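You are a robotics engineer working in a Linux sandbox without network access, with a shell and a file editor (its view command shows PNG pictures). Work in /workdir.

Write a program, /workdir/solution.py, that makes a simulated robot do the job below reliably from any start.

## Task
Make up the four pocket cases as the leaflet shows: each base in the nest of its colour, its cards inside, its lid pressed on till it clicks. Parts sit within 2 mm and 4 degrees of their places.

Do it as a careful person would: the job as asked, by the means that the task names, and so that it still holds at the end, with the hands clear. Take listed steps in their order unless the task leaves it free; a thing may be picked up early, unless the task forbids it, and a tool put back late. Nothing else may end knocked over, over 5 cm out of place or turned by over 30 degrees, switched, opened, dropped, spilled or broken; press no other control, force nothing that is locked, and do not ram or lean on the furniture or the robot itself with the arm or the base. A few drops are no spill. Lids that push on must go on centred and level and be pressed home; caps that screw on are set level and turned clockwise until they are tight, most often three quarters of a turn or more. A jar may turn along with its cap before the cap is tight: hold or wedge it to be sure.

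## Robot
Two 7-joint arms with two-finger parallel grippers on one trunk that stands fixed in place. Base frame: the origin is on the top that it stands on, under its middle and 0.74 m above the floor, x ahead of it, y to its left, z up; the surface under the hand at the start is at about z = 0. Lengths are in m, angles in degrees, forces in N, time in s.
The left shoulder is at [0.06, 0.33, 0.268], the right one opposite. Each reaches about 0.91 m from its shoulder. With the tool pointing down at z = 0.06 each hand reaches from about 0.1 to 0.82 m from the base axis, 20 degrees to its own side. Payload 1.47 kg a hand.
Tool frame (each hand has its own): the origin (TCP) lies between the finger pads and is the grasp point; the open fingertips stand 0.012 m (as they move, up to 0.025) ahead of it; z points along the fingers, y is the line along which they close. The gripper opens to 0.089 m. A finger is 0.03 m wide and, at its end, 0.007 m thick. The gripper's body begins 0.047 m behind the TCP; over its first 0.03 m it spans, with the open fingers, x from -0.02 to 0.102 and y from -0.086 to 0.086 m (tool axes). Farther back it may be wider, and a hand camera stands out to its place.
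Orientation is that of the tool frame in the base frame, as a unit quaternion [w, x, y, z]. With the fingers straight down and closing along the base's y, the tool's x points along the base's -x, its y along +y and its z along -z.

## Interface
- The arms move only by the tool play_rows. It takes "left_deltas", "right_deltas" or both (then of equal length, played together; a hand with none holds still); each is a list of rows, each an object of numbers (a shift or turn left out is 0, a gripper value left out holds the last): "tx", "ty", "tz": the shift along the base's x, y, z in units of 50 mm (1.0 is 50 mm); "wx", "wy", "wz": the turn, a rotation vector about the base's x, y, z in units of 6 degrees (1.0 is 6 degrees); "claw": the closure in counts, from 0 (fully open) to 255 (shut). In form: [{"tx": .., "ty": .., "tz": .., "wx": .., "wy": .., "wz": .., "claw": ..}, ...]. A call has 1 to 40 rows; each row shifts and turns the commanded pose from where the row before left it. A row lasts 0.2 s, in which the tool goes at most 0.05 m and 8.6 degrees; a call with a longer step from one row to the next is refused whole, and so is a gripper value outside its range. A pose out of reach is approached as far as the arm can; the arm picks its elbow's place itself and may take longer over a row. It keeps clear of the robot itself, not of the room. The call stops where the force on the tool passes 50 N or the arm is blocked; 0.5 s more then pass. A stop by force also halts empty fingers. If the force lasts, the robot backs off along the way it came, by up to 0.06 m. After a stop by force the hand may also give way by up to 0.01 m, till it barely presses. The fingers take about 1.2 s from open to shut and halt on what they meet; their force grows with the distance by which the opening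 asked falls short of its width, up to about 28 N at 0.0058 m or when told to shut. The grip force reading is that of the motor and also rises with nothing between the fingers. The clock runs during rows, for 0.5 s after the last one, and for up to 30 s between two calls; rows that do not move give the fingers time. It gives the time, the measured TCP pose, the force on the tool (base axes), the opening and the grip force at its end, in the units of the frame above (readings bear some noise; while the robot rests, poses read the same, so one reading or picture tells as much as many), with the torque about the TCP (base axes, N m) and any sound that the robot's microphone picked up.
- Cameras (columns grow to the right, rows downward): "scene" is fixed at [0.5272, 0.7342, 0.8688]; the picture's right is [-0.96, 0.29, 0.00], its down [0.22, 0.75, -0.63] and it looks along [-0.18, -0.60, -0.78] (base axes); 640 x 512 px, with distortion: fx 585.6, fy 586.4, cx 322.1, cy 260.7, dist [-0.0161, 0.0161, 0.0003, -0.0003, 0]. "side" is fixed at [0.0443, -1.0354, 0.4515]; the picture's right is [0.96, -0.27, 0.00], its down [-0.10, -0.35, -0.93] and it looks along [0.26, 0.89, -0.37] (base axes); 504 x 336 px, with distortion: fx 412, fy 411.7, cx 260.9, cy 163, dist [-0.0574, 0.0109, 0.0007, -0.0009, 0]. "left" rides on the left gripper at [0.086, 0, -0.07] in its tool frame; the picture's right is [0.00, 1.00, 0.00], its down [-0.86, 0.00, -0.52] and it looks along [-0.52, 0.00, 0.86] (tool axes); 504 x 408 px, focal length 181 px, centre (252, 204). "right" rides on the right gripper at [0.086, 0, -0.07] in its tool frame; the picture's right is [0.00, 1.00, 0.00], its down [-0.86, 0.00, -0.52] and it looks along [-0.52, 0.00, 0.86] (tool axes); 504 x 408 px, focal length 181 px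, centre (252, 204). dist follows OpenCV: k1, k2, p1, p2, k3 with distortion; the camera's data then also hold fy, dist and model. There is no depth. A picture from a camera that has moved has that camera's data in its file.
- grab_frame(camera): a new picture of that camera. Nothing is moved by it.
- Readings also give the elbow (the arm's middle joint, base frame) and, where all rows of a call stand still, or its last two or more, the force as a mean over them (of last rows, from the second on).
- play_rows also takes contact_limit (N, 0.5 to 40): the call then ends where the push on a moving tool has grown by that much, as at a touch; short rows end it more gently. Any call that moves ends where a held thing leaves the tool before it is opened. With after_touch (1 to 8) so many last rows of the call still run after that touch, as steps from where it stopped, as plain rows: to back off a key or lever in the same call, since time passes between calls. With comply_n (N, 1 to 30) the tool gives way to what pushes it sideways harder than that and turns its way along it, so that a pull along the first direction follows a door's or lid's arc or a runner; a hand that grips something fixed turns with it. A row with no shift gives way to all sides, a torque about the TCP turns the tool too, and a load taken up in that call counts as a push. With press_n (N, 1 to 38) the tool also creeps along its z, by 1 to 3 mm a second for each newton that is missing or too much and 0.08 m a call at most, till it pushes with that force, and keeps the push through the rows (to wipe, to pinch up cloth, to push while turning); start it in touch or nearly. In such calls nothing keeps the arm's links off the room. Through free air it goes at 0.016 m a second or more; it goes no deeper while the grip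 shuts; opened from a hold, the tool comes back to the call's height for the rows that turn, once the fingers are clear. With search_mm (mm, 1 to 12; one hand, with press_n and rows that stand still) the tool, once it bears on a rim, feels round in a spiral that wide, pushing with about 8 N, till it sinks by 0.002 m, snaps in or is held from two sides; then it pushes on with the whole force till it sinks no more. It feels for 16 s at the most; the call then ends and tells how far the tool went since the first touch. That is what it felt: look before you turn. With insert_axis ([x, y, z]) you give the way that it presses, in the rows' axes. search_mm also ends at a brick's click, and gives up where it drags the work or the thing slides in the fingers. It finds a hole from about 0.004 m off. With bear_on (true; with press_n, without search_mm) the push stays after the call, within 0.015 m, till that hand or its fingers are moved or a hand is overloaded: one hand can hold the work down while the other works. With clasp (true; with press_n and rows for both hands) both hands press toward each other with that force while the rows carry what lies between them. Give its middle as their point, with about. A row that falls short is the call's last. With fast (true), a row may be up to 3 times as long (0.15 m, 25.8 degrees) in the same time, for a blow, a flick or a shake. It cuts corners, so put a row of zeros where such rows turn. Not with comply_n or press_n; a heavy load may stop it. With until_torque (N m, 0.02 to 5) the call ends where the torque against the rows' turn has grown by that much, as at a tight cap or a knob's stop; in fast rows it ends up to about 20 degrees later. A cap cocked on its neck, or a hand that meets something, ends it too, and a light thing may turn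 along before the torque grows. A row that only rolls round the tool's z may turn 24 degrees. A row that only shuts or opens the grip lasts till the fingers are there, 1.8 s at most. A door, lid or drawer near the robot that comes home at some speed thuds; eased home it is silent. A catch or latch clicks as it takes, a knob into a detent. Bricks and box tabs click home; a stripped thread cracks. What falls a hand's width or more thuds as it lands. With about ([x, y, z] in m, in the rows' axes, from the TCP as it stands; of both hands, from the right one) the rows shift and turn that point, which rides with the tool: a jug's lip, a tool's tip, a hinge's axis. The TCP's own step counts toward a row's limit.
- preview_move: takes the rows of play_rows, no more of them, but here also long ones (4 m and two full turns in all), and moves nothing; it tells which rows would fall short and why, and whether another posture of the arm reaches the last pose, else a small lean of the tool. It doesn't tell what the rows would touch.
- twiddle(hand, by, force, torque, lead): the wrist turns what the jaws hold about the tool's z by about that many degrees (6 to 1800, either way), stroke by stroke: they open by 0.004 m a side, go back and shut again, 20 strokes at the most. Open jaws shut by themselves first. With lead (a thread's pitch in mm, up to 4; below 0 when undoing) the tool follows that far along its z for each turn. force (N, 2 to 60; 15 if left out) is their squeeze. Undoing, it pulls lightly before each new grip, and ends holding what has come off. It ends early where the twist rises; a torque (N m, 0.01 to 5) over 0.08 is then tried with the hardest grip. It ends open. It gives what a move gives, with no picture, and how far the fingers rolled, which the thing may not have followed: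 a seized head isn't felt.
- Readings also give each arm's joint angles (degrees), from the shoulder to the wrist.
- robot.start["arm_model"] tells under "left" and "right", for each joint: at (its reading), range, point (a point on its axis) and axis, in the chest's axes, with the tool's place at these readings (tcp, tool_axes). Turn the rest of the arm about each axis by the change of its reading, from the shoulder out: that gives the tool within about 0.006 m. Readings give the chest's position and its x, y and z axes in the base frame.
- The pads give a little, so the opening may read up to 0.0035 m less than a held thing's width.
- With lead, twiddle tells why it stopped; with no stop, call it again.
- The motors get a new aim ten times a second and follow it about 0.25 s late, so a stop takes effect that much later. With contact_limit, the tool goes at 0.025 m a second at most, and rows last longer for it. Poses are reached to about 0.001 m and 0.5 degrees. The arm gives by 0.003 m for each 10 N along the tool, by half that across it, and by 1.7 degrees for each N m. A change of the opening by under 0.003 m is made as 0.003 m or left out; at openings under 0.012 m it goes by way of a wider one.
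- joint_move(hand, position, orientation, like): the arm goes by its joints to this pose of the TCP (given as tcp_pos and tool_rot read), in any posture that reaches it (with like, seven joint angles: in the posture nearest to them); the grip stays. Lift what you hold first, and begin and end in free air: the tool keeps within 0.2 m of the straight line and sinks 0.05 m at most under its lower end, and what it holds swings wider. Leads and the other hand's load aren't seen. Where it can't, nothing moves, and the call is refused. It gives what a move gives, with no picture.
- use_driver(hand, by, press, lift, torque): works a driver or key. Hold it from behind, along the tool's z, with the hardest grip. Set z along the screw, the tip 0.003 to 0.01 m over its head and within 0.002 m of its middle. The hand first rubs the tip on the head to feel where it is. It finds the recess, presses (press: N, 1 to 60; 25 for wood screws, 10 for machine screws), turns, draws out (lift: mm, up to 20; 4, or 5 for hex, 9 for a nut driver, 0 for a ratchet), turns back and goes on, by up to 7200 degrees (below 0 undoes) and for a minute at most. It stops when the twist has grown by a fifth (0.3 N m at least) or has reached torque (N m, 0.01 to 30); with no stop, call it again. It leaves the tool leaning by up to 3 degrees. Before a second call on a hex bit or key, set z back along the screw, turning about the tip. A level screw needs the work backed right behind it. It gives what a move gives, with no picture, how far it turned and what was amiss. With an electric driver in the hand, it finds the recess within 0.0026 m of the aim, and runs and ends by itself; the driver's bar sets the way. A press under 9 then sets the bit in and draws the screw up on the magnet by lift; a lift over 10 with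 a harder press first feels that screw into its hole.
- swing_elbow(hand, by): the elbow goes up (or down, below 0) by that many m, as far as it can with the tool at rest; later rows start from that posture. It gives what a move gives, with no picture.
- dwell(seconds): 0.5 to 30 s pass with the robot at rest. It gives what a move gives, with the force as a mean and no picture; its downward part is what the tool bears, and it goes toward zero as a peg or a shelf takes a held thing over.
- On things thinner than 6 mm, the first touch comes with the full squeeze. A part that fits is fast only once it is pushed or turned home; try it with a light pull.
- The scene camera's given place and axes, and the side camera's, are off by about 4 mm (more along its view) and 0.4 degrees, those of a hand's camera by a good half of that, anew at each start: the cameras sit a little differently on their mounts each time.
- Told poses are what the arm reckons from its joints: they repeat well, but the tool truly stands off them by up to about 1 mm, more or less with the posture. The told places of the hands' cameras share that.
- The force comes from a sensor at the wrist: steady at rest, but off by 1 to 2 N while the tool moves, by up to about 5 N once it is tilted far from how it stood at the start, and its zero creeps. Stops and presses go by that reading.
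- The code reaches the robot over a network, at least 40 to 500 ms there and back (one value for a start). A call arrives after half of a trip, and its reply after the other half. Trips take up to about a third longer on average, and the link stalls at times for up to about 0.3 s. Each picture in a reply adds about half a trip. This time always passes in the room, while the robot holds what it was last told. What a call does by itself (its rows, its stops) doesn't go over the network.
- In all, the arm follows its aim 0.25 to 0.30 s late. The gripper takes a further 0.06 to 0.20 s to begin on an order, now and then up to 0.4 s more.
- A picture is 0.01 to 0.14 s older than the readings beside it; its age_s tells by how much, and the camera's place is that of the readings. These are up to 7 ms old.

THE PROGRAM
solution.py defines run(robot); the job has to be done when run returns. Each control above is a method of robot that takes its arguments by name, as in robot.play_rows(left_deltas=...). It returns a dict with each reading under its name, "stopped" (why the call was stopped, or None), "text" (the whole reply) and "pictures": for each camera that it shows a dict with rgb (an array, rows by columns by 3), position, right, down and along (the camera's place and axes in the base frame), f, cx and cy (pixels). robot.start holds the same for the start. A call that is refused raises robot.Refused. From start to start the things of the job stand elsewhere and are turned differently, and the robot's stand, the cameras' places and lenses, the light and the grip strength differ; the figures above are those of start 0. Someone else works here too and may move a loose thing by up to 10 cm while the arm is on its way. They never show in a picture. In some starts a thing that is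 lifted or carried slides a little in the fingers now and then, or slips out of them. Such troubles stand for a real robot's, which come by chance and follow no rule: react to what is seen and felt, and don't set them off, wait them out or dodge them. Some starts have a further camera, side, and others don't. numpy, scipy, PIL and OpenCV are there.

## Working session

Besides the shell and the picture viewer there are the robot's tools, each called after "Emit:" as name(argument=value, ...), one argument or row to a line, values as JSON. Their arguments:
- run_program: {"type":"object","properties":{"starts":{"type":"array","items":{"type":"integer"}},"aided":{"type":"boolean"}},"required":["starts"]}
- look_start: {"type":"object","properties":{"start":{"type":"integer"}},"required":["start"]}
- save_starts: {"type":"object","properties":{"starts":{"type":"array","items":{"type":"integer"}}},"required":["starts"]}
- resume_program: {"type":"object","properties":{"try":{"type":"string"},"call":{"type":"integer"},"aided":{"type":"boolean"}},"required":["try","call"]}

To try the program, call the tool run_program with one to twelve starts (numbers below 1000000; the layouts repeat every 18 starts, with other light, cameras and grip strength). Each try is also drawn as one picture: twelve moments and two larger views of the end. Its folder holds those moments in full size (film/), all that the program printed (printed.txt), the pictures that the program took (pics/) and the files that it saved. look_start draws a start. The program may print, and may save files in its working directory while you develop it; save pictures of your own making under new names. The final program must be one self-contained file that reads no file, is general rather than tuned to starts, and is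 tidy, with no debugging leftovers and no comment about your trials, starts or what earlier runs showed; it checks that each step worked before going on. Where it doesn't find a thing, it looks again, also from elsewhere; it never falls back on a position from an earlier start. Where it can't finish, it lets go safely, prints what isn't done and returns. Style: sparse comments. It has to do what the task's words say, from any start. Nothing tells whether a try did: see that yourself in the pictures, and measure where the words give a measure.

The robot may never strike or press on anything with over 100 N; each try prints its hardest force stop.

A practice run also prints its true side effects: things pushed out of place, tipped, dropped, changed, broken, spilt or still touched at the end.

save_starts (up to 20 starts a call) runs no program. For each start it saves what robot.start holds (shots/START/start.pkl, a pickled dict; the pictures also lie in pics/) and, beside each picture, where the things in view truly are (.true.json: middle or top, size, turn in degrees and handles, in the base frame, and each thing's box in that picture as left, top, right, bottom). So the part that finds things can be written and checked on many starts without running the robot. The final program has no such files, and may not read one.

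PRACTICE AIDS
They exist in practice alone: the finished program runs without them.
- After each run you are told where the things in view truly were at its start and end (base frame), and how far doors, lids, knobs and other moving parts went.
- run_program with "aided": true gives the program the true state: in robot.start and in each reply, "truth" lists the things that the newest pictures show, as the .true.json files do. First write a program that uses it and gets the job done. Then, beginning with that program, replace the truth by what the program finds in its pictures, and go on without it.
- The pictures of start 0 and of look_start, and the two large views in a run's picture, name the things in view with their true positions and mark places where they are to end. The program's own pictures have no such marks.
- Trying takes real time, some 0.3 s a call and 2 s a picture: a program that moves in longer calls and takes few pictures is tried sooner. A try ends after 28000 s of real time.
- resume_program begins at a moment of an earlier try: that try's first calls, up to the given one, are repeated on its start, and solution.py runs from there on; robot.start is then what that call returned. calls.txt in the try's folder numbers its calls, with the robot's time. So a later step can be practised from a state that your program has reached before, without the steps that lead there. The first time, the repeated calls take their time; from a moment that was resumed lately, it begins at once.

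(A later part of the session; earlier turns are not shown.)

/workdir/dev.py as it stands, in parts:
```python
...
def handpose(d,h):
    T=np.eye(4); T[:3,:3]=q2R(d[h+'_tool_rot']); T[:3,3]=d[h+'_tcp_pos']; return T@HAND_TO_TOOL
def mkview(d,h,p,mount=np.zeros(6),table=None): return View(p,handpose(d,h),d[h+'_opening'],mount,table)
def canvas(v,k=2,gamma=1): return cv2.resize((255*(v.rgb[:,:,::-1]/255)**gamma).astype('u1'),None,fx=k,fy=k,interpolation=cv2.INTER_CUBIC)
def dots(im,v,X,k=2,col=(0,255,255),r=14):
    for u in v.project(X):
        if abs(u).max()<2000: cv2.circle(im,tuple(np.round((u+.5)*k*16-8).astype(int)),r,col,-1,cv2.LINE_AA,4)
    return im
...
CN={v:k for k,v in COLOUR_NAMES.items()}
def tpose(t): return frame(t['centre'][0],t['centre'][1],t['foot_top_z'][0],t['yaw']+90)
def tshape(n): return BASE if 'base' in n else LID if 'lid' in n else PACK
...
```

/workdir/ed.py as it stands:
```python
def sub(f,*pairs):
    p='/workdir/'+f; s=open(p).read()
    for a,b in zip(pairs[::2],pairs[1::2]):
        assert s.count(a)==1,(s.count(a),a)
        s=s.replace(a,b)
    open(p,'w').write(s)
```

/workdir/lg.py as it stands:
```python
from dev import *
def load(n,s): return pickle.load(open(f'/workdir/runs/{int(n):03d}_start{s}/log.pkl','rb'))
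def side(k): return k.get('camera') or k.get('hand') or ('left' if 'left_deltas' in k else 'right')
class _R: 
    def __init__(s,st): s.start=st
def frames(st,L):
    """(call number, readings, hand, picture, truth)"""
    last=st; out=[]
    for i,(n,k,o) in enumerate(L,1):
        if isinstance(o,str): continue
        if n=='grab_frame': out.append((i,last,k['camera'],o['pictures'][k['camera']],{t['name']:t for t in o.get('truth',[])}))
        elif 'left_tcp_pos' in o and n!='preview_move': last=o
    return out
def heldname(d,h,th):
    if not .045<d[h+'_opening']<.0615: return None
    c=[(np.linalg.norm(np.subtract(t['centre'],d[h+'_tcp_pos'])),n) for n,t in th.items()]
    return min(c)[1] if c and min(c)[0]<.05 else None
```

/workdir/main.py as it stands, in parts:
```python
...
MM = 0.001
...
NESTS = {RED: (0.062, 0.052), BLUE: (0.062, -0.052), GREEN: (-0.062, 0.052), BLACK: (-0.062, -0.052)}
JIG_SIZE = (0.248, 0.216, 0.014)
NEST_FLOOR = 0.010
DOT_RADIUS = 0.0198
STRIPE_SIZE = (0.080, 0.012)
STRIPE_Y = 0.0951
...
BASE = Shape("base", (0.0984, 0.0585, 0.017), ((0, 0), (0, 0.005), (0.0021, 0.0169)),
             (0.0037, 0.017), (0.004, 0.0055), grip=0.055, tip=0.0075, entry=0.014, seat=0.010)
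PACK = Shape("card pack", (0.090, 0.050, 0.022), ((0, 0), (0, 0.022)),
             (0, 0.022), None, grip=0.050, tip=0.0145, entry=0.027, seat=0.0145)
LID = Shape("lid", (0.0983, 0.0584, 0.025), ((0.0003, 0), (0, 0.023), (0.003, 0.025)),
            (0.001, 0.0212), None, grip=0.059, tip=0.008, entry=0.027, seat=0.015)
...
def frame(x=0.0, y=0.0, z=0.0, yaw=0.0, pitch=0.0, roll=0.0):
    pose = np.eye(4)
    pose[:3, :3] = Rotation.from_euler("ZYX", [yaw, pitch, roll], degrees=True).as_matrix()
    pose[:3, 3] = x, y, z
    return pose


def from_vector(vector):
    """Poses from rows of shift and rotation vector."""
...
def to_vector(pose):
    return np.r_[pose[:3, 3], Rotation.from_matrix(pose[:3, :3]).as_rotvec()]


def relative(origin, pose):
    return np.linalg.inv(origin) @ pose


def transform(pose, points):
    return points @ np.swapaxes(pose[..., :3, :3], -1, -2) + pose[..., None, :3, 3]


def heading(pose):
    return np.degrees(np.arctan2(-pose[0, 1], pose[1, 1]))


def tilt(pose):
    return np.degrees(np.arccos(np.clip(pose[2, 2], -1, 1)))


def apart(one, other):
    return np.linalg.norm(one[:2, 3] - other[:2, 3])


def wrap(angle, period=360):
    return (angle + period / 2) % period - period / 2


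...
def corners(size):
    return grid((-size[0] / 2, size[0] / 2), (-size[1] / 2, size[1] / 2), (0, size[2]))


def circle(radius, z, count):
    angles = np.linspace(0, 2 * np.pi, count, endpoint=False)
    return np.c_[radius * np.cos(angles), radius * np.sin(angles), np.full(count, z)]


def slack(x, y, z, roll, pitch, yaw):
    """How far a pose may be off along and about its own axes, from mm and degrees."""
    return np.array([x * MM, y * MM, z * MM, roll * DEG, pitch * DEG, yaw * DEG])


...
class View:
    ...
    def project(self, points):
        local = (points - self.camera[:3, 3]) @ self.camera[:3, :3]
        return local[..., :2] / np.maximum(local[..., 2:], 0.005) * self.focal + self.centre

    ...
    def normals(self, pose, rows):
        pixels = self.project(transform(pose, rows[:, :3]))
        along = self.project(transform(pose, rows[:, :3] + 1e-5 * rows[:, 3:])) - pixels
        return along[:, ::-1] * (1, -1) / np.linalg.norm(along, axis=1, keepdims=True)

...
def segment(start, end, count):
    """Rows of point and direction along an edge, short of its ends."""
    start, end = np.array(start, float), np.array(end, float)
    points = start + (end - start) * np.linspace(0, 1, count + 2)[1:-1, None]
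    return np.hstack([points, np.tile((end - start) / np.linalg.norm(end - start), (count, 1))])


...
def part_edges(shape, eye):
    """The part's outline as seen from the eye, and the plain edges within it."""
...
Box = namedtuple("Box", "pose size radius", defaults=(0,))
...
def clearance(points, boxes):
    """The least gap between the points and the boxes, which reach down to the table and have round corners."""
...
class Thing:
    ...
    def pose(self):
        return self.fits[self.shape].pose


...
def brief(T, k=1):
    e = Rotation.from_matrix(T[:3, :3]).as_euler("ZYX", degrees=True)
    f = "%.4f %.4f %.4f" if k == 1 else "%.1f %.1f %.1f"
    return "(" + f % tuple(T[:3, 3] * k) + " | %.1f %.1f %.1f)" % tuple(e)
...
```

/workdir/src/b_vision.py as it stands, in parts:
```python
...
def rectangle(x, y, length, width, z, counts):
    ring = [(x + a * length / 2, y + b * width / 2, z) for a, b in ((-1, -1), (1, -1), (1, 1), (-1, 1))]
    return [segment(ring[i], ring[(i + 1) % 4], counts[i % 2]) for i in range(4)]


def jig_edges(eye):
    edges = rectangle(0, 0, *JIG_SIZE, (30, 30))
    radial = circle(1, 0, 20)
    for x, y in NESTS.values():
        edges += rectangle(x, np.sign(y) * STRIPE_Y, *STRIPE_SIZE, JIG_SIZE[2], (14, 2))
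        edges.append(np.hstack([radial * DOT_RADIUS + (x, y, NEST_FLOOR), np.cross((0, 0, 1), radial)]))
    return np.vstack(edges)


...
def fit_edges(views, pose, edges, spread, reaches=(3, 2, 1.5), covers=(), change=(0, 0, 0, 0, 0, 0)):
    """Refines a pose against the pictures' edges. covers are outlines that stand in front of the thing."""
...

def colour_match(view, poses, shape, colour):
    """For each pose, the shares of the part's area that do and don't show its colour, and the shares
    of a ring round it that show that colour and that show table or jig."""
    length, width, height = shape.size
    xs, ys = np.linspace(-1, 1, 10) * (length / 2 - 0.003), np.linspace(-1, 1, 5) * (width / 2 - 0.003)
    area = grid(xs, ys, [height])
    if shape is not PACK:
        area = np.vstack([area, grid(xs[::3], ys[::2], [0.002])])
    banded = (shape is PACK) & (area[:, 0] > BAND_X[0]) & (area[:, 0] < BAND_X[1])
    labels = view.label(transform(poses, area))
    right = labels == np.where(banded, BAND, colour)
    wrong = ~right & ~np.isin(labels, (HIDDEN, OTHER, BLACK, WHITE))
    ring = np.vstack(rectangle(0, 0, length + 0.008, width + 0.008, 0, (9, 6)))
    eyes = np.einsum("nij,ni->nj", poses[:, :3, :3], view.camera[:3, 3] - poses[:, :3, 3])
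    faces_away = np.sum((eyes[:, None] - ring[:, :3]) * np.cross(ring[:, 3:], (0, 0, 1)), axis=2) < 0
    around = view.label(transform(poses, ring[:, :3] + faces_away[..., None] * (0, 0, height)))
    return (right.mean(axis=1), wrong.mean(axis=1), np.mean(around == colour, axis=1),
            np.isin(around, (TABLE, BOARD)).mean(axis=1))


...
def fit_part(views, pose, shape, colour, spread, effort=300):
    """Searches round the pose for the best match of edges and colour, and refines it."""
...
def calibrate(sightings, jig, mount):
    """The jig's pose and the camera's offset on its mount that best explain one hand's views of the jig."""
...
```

View /workdir/a.png

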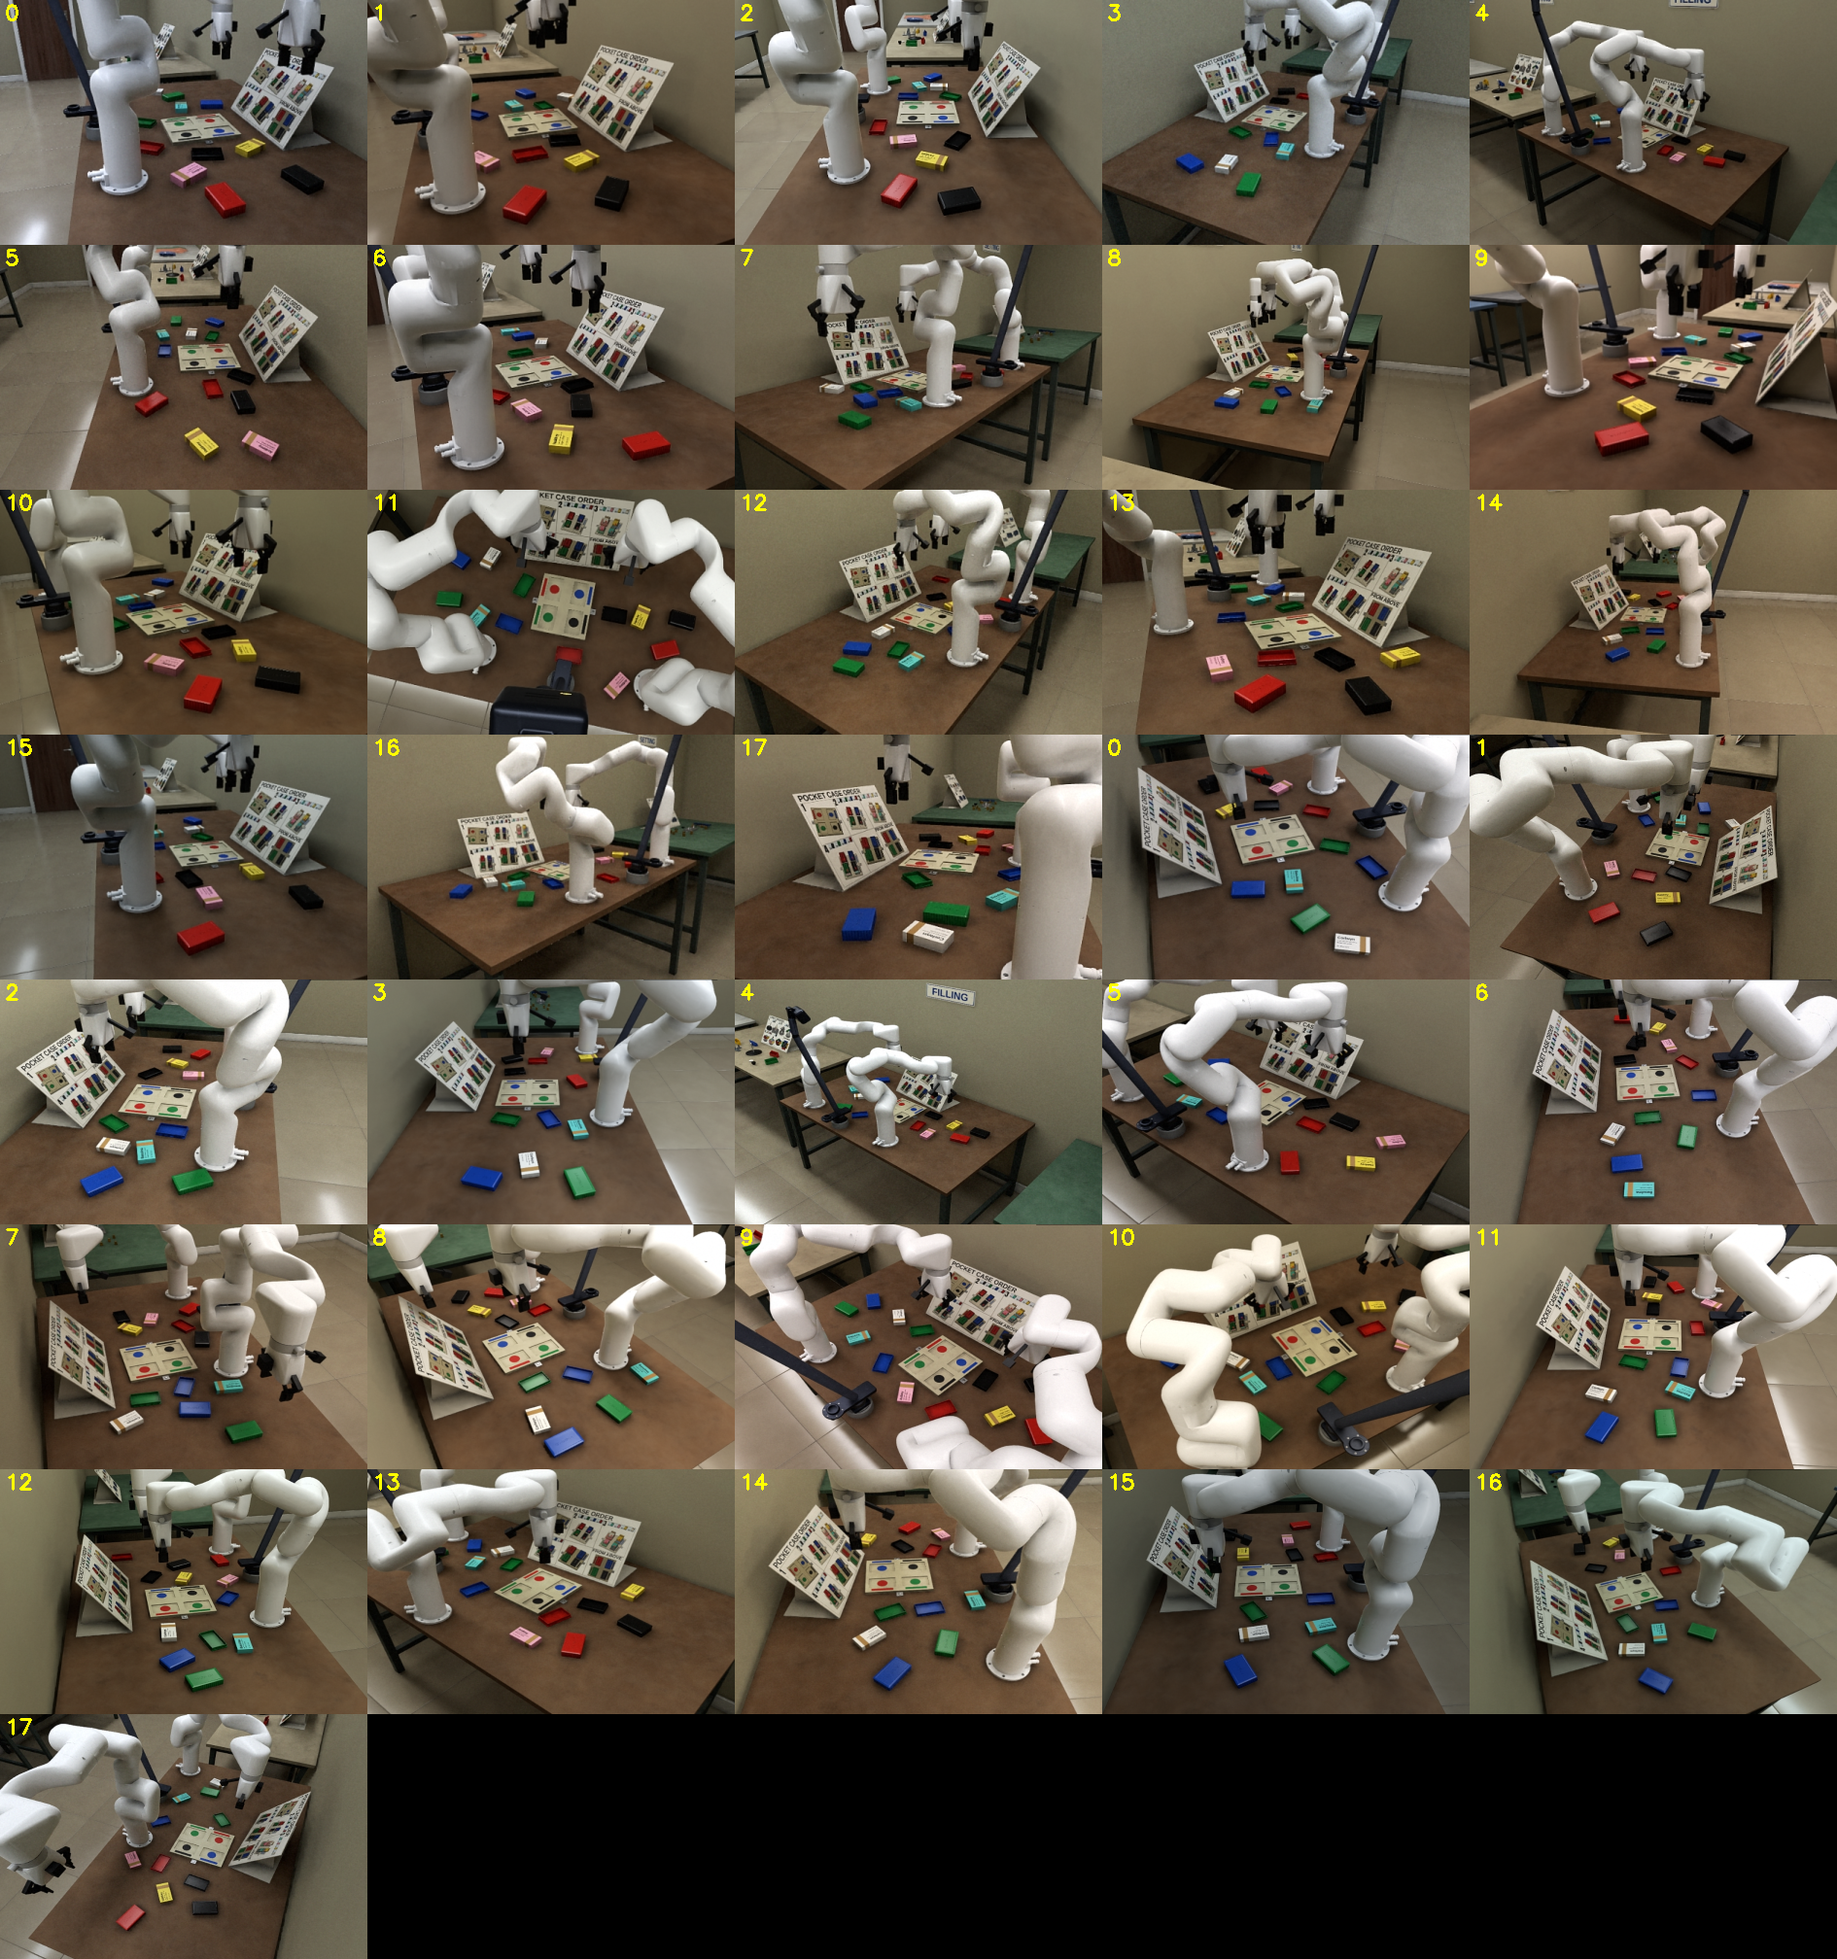

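```bash
cd /workdir; python3 - <<'E'
from ed import sub
sub('src/b_vision.py','''def jig_edges(eye):
    edges = rectangle(0, 0, *JIG_SIZE, (30, 30))
    radial = circle(1, 0, 20)
    for x, y in NESTS.values():
        edges += rectangle(x, np.sign(y) * STRIPE_Y, *STRIPE_SIZE, JIG_SIZE[2], (14, 2))
        edges.append(np.hstack([radial * DOT_RADIUS + (x, y, NEST_FLOOR), np.cross((0, 0, 1), radial)]))
    return np.vstack(edges)
''','''def dot_edges(eye):
    radial = circle(1, 0, 20)
    return np.vstack([np.hstack([radial * DOT_RADIUS + (x, y, NEST_FLOOR), np.cross((0, 0, 1), radial)])
                      for x, y in NESTS.values()])


def jig_edges(eye):
    edges = rectangle(0, 0, *JIG_SIZE, (30, 30))
    for x, y in NESTS.values():
        edges += rectangle(x, np.sign(y) * STRIPE_Y, *STRIPE_SIZE, JIG_SIZE[2], (14, 2))
    return np.vstack([*edges, dot_edges(eye)])
''','''def colour_match(''','''def fit_jig(view, guess):
    """The empty jig's pose from a rough guess; the dots come first, as straight edges can be confused."""
    rough = fit_edges([view], guess, dot_edges, slack(8, 8, 3, 0.3, 0.3, 3), (10, 7, 4, 2)).pose
    return fit_edges([view], rough, jig_edges, slack(5, 5, 5, 1, 1, 1), (3, 2, 1.5))


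def colour_match(''')
E
cat > tc.py <<'E'
from lg import *
rng=np.random.default_rng(0)
for s in (12,1,2,3):
    st,L=load(12,s); F=frames(st,L)
    J0=WORLDS=pickle.load(open('worlds.pkl','rb'))[s]['jig']
    for h in ('left','right'):
        fs=[f for f in F if f[2]==h][:3]; out=[]
        for i,d,_,p,_ in fs:
            v=mkview(d,h,p); ref=fit_jig(v,J0); bad=0; bad0=0
            for _ in range(30):
                G=J0@from_vector(rng.normal(size=6)*slack(5,5,0,0,0,1.5)); f=fit_jig(v,G); bad+=apart(f.pose,ref.pose)>.0005
                f=fit_edges([v],G,jig_edges,slack(5,5,5,1,1,1),(4,3,2,1.5)); bad0+=apart(f.pose,ref.pose)>.0005
            out.append('sup %.2f bad %d (old %d)'%(ref.support,bad,bad0))
        S=[];J=J0;m=np.zeros(6)
        for i,d,_,p,_ in fs:
            v=mkview(d,h,p,m); f=fit_jig(v,J); S.append((v.told,relative(v.camera,f.pose),f.information)); J,m=calibrate(S,J,m)
        print(s,h,out,brief(J),(m/slack(1,1,1,1,1,1)).round(1))
E
OMP_NUM_THREADS=1 python3 tc.py
```

```text
12 left ['sup 0.97 bad 0 (old 12)', 'sup 0.98 bad 0 (old 11)', 'sup 0.96 bad 0 (old 13)'] (0.3558 0.1497 0.0000 | 0.1 0.0 0.0) [-0.3 -0.  -0.9 -0.1  0.1  0.1]
12 right ['sup 0.92 bad 0 (old 14)', 'sup 0.92 bad 0 (old 10)', 'sup 0.92 bad 1 (old 17)'] (0.3548 0.1496 0.0000 | -0.2 0.0 0.0) [-0.6 -0.2  3.7 -0.2 -0.1 -0.1]
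1 left ['sup 0.71 bad 0 (old 14)', 'sup 0.73 bad 0 (old 17)', 'sup 0.72 bad 0 (old 16)'] (0.3550 0.0501 0.0000 | -0.1 0.0 0.0) [ 0.2  1.2 -0.5  0.  -0.  -0. ]
1 right ['sup 0.80 bad 0 (old 20)', 'sup 0.82 bad 1 (old 19)', 'sup 0.81 bad 0 (old 20)'] (0.3550 0.0499 0.0000 | 0.1 0.0 0.0) [-1.8  0.8  1.6  0.1 -0.3 -0.1]
2 left ['sup 0.94 bad 0 (old 17)', 'sup 0.94 bad 0 (old 22)', 'sup 0.94 bad 0 (old 23)'] (0.3050 0.0501 0.0000 | 0.3 0.0 0.0) [ 0.2 -0.   3.7  0.1  0.   0. ]
2 right ['sup 0.87 bad 1 (old 20)', 'sup 0.87 bad 0 (old 14)', 'sup 0.86 bad 0 (old 21)'] (0.3046 0.0502 0.0000 | -0.2 0.0 0.0) [ 0.4 -1.9 -0.7  0.  -0.1 -0.1]
3 left ['sup 0.87 bad 2 (old 18)', 'sup 0.89 bad 1 (old 20)', 'sup 0.87 bad 0 (old 13)'] (0.3564 0.1511 0.0000 | 0.2 0.0 0.0) [-2.6  0.7  0.6  0.   0.1  0.1]
3 right ['sup 0.97 bad 2 (old 27)', 'sup 0.97 bad 0 (old 19)', 'sup 0.97 bad 0 (old 18)'] (0.3555 0.1496 0.0000 | -0.0 0.0 0.0) [ 1.7 -1.3  2.9  0.1  0.1 -0. ]
```

```bash
cd /workdir; python3 - <<'E'
from ed import sub
sub('src/b_vision.py','''    rough = fit_edges([view], guess, dot_edges, slack(8, 8, 3, 0.3, 0.3, 3), (10, 7, 4, 2)).pose
    return fit_edges([view], rough, jig_edges, slack(5, 5, 5, 1, 1, 1), (3, 2, 1.5))
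''','''    rough = [fit_edges([view], guess @ frame(*shift), dot_edges, slack(8, 8, 3, 0.3, 0.3, 3), (10, 7, 4, 2)).pose
             for shift in ((0, 0, 0), *circle(0.008, 0, 4))]
    return max((fit_edges([view], pose, jig_edges, slack(5, 5, 5, 1, 1, 1), (3, 2, 1.5)) for pose in rough),
               key=lambda fit: fit.support)
''')
E
cat > th.py <<'E'
from lg import *
W=pickle.load(open('worlds.pkl','rb'))
def cal(F,h,J):
    S=[];m=np.zeros(6)
    for i,d,_,p,_ in [f for f in F if f[2]==h][:3]:
        v=mkview(d,h,p,m); f=fit_jig(v,J); S.append((v.told,relative(v.camera,f.pose),f.information)); J,m=calibrate(S,J,m)
    return J,m
def carries(r,s):
    """grasp frame, hover frame, first lowering reply"""
    st,L=load(r,s); F=frames(st,L); C={h:cal(F,h,W[s%18]['jig']) for h in('left','right')}; out=[]
    for a,b in zip(F,F[1:]):
        n=heldname(a[1],a[2],a[4])
        if n and a[2]==b[2] and heldname(b[1],b[2],b[4])==n and a[1][a[2]+'_tcp_pos'][2]<.045 and clearance(np.array([b[1][b[2]+'_tcp_pos']])*(1,1,0),[Box(C[a[2]][0],JIG_SIZE)])<0:
            low=next(o for m,k,o in L[b[0]:] if k.get('contact_limit'))
            out.append((n,a,b,low,C[a[2]]))
    return out
if __name__=='__main__':
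  for s in (12,1,2):
    for n,a,b,low,(J,m) in carries(12,s):
        h=a[2]; sh=tshape(n); c=CN[n.split()[0]]
        if sh is not BASE: continue
        v=mkview(a[1],h,a[3],m); T=tpose(a[4][n]); R=relative(v.hand,T); E=v.hand@frame(R[0,3],0,R[2,3]); E=frame(*E[:2,3],0,heading(E))
        f=fit_part([v],E,sh,c,slack(2,.5,.3,.1,.1,.5)); g=fit_part([v],f.pose,sh,c,slack(2,1,2,.1,.1,.5))
        w=mkview(b[1],h,b[3],m); held=relative(v.hand,f.pose)
        j=fit_edges([w],J,jig_edges,slack(1.5,1.5,.7,.15,.15,.3),(3,2,1.5),[transform(w.hand@held,corners(sh.size))])
        H=handpose(low,h); M=H[:3,:3].T@low[h+'_moment']; Fz=low[h+'_ft_force'][2]
        print(s,h[0],n[:5],'inhand',brief(held,1000)[:22],'free',(to_vector(relative(f.pose,g.pose))[:3]*1000).round(1),'jig',(w.hand[:3,:3].T@(j.pose[:3,3]-J[:3,3])*1000).round(1),'%.2f'%j.support,'z %.1f'%((H@held)[2,3]*1000-10),'F %.1f'%Fz,M.round(3))
E
OMP_NUM_THREADS=1 python3 th.py
```

```text
12 r black inhand (0.3 0.1 -29.4 | 0.0 - free [ 0.1  0.  -0.1] jig [-0.1  0.1 -0.1] 0.92 z 2.8 F 0.1 [-0.02 -0.02  0.01]
12 r black inhand (0.0 0.1 -29.3 | 0.0 0 free [ 0.2  0.1 -0.3] jig [0.  0.2 0. ] 0.93 z 3.1 F 0.0 [ 0.01 -0.01 -0.  ]
12 r black inhand (-0.3 0.1 -29.3 | -0.1 free [ 0.1  0.1 -0.2] jig [ 0.2  0.2 -0.3] 0.92 z -0.5 F 0.9 [-0.03  0.03  0.04]
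12 r red p inhand (0.2 0.0 -29.2 | -0.1  free [-1.2 -0.   0.8] jig [ 0.4 -0.1 -0.2] 0.92 z 3.9 F 1.3 [ 0.04 -0.04  0.01]
12 r red p inhand (-2.4 0.1 -28.5 | -0.2 free [ 2.1  0.  -0.5] jig [ 0.2 -0.4 -0.3] 0.93 z 3.8 F 1.5 [0.01 0.01 0.02]
12 r red p inhand (-2.0 0.1 -28.9 | -0.4 free [-0.2  0.   0.3] jig [ 0.3 -0.3  0. ] 0.93 z 4.2 F 1.2 [ 0.01 -0.05 -0.  ]
12 r red p inhand (-0.2 0.0 -29.2 | -0.1 free [ 0.6  0.7 -1.4] jig [ 0.4 -0.5 -0.2] 0.93 z -0.4 F 1.0 [-0.07  0.04  0.01]
12 r blue  inhand (0.2 0.0 -30.1 | -0.1  free [ 1.9  0.8 -1.4] jig [-0.4 -0.1 -0.2] 0.73 z -0.7 F 1.1 [-0.09   0.079  0.   ]
12 l green inhand (-11.2 0.0 -29.9 | 0.0 free [ 1.3  0.6 -1.4] jig [0.4 0.4 0.3] 0.64 z -0.5 F 0.6 [-0.04 -0.02 -0.01]
1 r red p inhand (0.5 -0.1 -29.7 | -0.2 free [ 0.4  0.5 -0.9] jig [ 0.3 -0.2 -0.7] 0.86 z 2.9 F 0.0 [ 0.019 -0.08  -0.01 ]
1 r red p inhand (0.0 -0.1 -29.3 | -0.2 free [ 0.5 -0.3 -1.3] jig [ 0.1  0.  -0.2] 0.87 z -0.3 F 0.6 [-0.01 -0.07  0.01]
1 r black inhand (0.2 0.1 -29.8 | -0.1  free [ 0.3  0.1 -0.6] jig [ 0.6 -0.2 -0.1] 0.86 z -0.8 F 1.0 [-0.01 -0.04  0.02]
1 r blue  inhand (-0.4 0.0 -30.0 | 0.2  free [ 0.6 -0.3 -1.3] jig [ 0.5  0.1 -0.5] 0.65 z -0.5 F 0.3 [-0.05 -0.05  0.  ]
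1 l green inhand (0.5 -0.1 -30.0 | -0.2 free [ 1.4  0.9 -3.2] jig [ 0.4  0.2 -0.3] 0.55 z 3.4 F 0.7 [ 0.04 -0.05 -0.01]
1 l green inhand (2.1 -0.0 -29.3 | -0.1 free [ 0.7 -0.9 -1.8] jig [ 0.4  0.1 -0.6] 0.55 z -0.4 F 0.2 [-0.02 -0.02  0.  ]
2 r red p inhand (-10.5 0.0 -28.9 | -0. free [ 1.6  0.7 -2.3] jig [ 0.4 -0.1 -0.2] 0.91 z -0.1 F 0.2 [ 0.02  0.02 -0.02]
2 r black inhand (0.8 0.2 -29.7 | -0.2  free [ 0.3 -0.1 -0.5] jig [ 0.5 -0.3 -0.4] 0.87 z -0.9 F 1.0 [-0.06   0.09   0.011]
2 r blue  inhand (0.4 -0.2 -29.6 | -0.3 free [ 0.5  1.1 -0.8] jig [0.7 0.2 0.1] 0.69 z -0.7 F 0.9 [-0.13  -0.     0.019]
2 r green inhand (-0.0 -0.0 -29.3 | -0. free [ 0.7 -0.6 -1.9] jig [ 0.2 -0.3 -0.4] 0.70 z 3.6 F 0.1 [-0.08  0.05 -0.03]
```

```bash
cd /workdir; cat > th2.py <<'E'
from th import *
ims=[]
for s,ks in ((12,(0,4,6,7)),(1,(0,4)),(2,(1,3))):
    C=[c for c in carries(12,s) if tshape(c[0]) is BASE]
    for k in ks:
        n,a,b,low,(J,m)=C[k]; h=a[2]; sh=BASE; c=CN[n.split()[0]]
        v=mkview(a[1],h,a[3],m); T=tpose(a[4][n]); R=relative(v.hand,T); E=v.hand@frame(R[0,3],0,R[2,3]); E=frame(*E[:2,3],0,heading(E))
        f=fit_part([v],E,sh,c,slack(2,.5,.3,.1,.1,.5))
        im=canvas(v,3,.7); dots(im,v,transform(f.pose,part_edges(sh,relative(f.pose,v.camera)[:3,3])[:,:3]),3,(0,255,255),12)
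        u=v.project(transform(f.pose,corners(sh.size))).mean(0)*3; y,x=int(u[1]),int(u[0])
        ims.append(im[y-250:y+230,x-240:x+240])
cv2.imwrite('a.png',np.vstack([np.hstack(ims[:4]),np.hstack(ims[4:])]))
E
OMP_NUM_THREADS=1 python3 th2.py
```

```text
(no output)
```

View /workdir/a.png

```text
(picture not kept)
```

```bash
cd /workdir; cat > th3.py <<'E'
from th import *
import os
if not os.path.exists('/tmp/grasps.pkl'):
    G=[]
    for s in (12,1,2,3):
        st,L=load(12,s); F=frames(st,L); C={h:cal(F,h,W[s]['jig']) for h in('left','right')}
        for k,a in enumerate(F):
            n=heldname(a[1],a[2],a[4])
            if n and a[1][a[2]+'_tcp_pos'][2]<.045 and abs(a[4][n]['foot_top_z'][0])<.0015 and tilt(handpose(a[1],a[2]))<2:
                slim=lambda f:(f[0],{x:y for x,y in f[1].items() if x not in('pictures','truth')},f[2],f[3],f[4])
                G.append((s,n,slim(a),slim(F[k-1]),slim(F[min(k+1,len(F)-1)]),C[a[2]]))
    pickle.dump(G,open('/tmp/grasps.pkl','wb'))
G=pickle.load(open('/tmp/grasps.pkl','rb'))
if __name__=='__main__':
  rng=np.random.default_rng(0)
  for sh in (BASE,PACK,LID):
    E1=[];E2=[];res={}
    for s,n,a,p,b,(J,m) in G:
        if tshape(n) is not sh: continue
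        h=a[2]; c=CN[n.split()[0]]; v=mkview(a[1],h,a[3],m); T=tpose(a[4][n]); R=relative(v.hand,T); E=v.hand@frame(R[0,3],0,R[2,3]); E=frame(*E[:2,3],0,heading(E))
        f=fit_part([v],E@frame(rng.normal()*.001),sh,c,slack(2,.5,.3,.1,.1,.5)); E1.append(to_vector(relative(E,f.pose))[:2]*1000)
        u=mkview(p[1],h,p[3],m); T=tpose(p[4][n]); T=frame(*T[:2,3],0,heading(T)+180*(abs(wrap(heading(T)-heading(E)))>90))
        g=fit_part([u],T@frame(rng.normal()*.001),sh,c,slack(5,4,.3,.03,.03,3),120); E2.append(to_vector(relative(T,g.pose))[:2]*1000)
    E1=np.array(E1);E2=np.array(E2)
    print(sh.name,len(E1),'in hand',E1.mean(0).round(2),E1.std(0).round(2),'look',E2.mean(0).round(2),E2.std(0).round(2),'diff',(E1-E2)[:,0].mean().round(2),(E1-E2)[:,0].std().round(2))
    if sh is BASE: print(E1[:,0].round(1),E2[:,0].round(1),sep='\n')
E
OMP_NUM_THREADS=1 python3 th3.py
```

```text
base 35 in hand [-0.06 -0.  ] [0.84 0.21] look [-0.55  0.57] [0.91 0.74] diff 0.49 1.14
[ 0.4  0.5  0.5 -1.7 -1.6 -2.4 -0.4  0.3  0.1  1.1  0.2  0.6  0.1  0.5
  0.5  0.6  0.5 -0.4 -0.5 -0.6 -0.4  0.   0.6 -2.   0.7 -1.5  0.1  1.
 -0.3 -0.2  0.3  0.5  0.5 -0.   0.1]
[-1.   0.6  0.2 -1.5  0.6 -0.  -0.3  0.7 -0.3 -0.3 -0.2  0.6 -1.8  0.1
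 -1.8 -0.3 -0.2 -0.4  0.  -0.5 -0.6 -0.4 -0.6 -2.5  0.4 -0.1  0.2 -0.4
 -1.1 -2.9 -2.2 -0.6 -2.   0.1 -0.5]
card pack 9 in hand [-0.01 -0.03] [0.54 0.07] look [-0.01  0.04] [0.81 0.27] diff 0.0 0.36
lid 16 in hand [ 0.2  -0.08] [1.06 0.11] look [-0.29  0.01] [1.29 0.54] diff 0.49 0.74
```

```bash
cd /workdir; cat > th4.py <<'E'
from th3 import *
# mean edge strength against inset, for candidate edge heights, at well-fitted poses
for sh in (BASE,LID):
  acc={}
  for s,n,a,p,b,(J,m) in G:
    if tshape(n) is not sh: continue
    h=a[2]; c=CN[n.split()[0]]; v=mkview(a[1],h,a[3],m); T=tpose(a[4][n]); R=relative(v.hand,T); E=v.hand@frame(R[0,3],0,R[2,3]); E=frame(*E[:2,3],0,heading(E))
    f=fit_part([v],E,sh,c,slack(.5,.3,.2,.1,.1,.5))
    if apart(f.pose,E)>.001: continue
    H=sh.size[2]
    for name,axis,sd,z in (('near0',0,-1,0),('nearTop',0,-1,H),('farTop',0,1,H),('sideTop',1,1,H)):
        ins=np.arange(-2,7.01,.25)*MM; out=[]
        for i in ins:
            e=np.full((2,3),float(z)); e[:,axis]=sd*(sh.size[axis]/2-i); e[:,1-axis]=(-.02,.02) if axis==0 else (-.04,-.018)
            r=segment(*e,20); g=cv2.remap(v.gradients,v.project(transform(f.pose,r[:,:3]))[None].astype('f4'),None,cv2.INTER_LINEAR)[0]; nx,ny=v.normals(f.pose,r).T
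            out.append(np.sqrt(np.abs(np.sum(g*np.c_[nx*nx,2*nx*ny,ny*ny],-1))).mean())
        acc.setdefault(name,[]).append(out)
  print(sh.name,' '.join('%4.1f'%(i*1000) for i in ins[::2]))
  for k,o in acc.items(): print('%-8s'%k,' '.join('%4.1f'%x for x in np.mean(o,0)[::2]),len(o))
E
OMP_NUM_THREADS=1 python3 th4.py
```

```text
base -2.0 -1.5 -1.0 -0.5  0.0  0.5  1.0  1.5  2.0  2.5  3.0  3.5  4.0  4.5  5.0  5.5  6.0  6.5  7.0
near0     2.9  3.0  4.0  6.6  8.4  7.7  5.4  3.6  3.2  3.6  3.0  2.7  2.9  2.6  2.1  1.6  1.4  1.4  1.8 32
nearTop   2.1  1.8  1.5  1.4  1.8  3.5  6.5  8.6  7.4  5.1  4.6  6.5  7.8  5.8  3.2  1.8  1.3  1.2  1.3 32
farTop    1.5  1.8  2.2  2.9  4.0  6.1  8.7 11.5 14.4 17.2 18.7 19.2 18.3 16.5 13.3  9.9  7.1  4.8  3.0 32
sideTop   1.0  1.0  0.9  0.9  1.0  1.7  3.0  4.7  5.5  4.4  4.2  5.2  4.3  2.4  1.3  1.0  1.1  1.7  2.4 32
lid -2.0 -1.5 -1.0 -0.5  0.0  0.5  1.0  1.5  2.0  2.5  3.0  3.5  4.0  4.5  5.0  5.5  6.0  6.5  7.0
near0     1.8  1.9  2.8  4.4  5.6  5.4  4.0  2.6  1.8  1.7  1.7  1.7  1.6  1.5  1.4  1.2  1.2  1.2  1.2 14
nearTop   1.5  3.0  6.2  8.9  8.0  4.6  2.6  2.5  2.9  3.7  5.0  5.9  5.4  5.2  6.6  6.2  4.2  2.2  1.4 14
farTop    1.7  2.2  3.0  3.7  4.8  6.3  7.5  8.6  9.4  9.9  9.7  9.1  7.6  6.8  5.6  5.7  6.0  6.4  6.2 14
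sideTop   0.5  0.5  0.8  1.5  2.7  3.6  3.3  2.4  1.8  1.7  1.6  1.5  1.4  2.1  2.5  1.9  1.0  0.9  1.2 14
```

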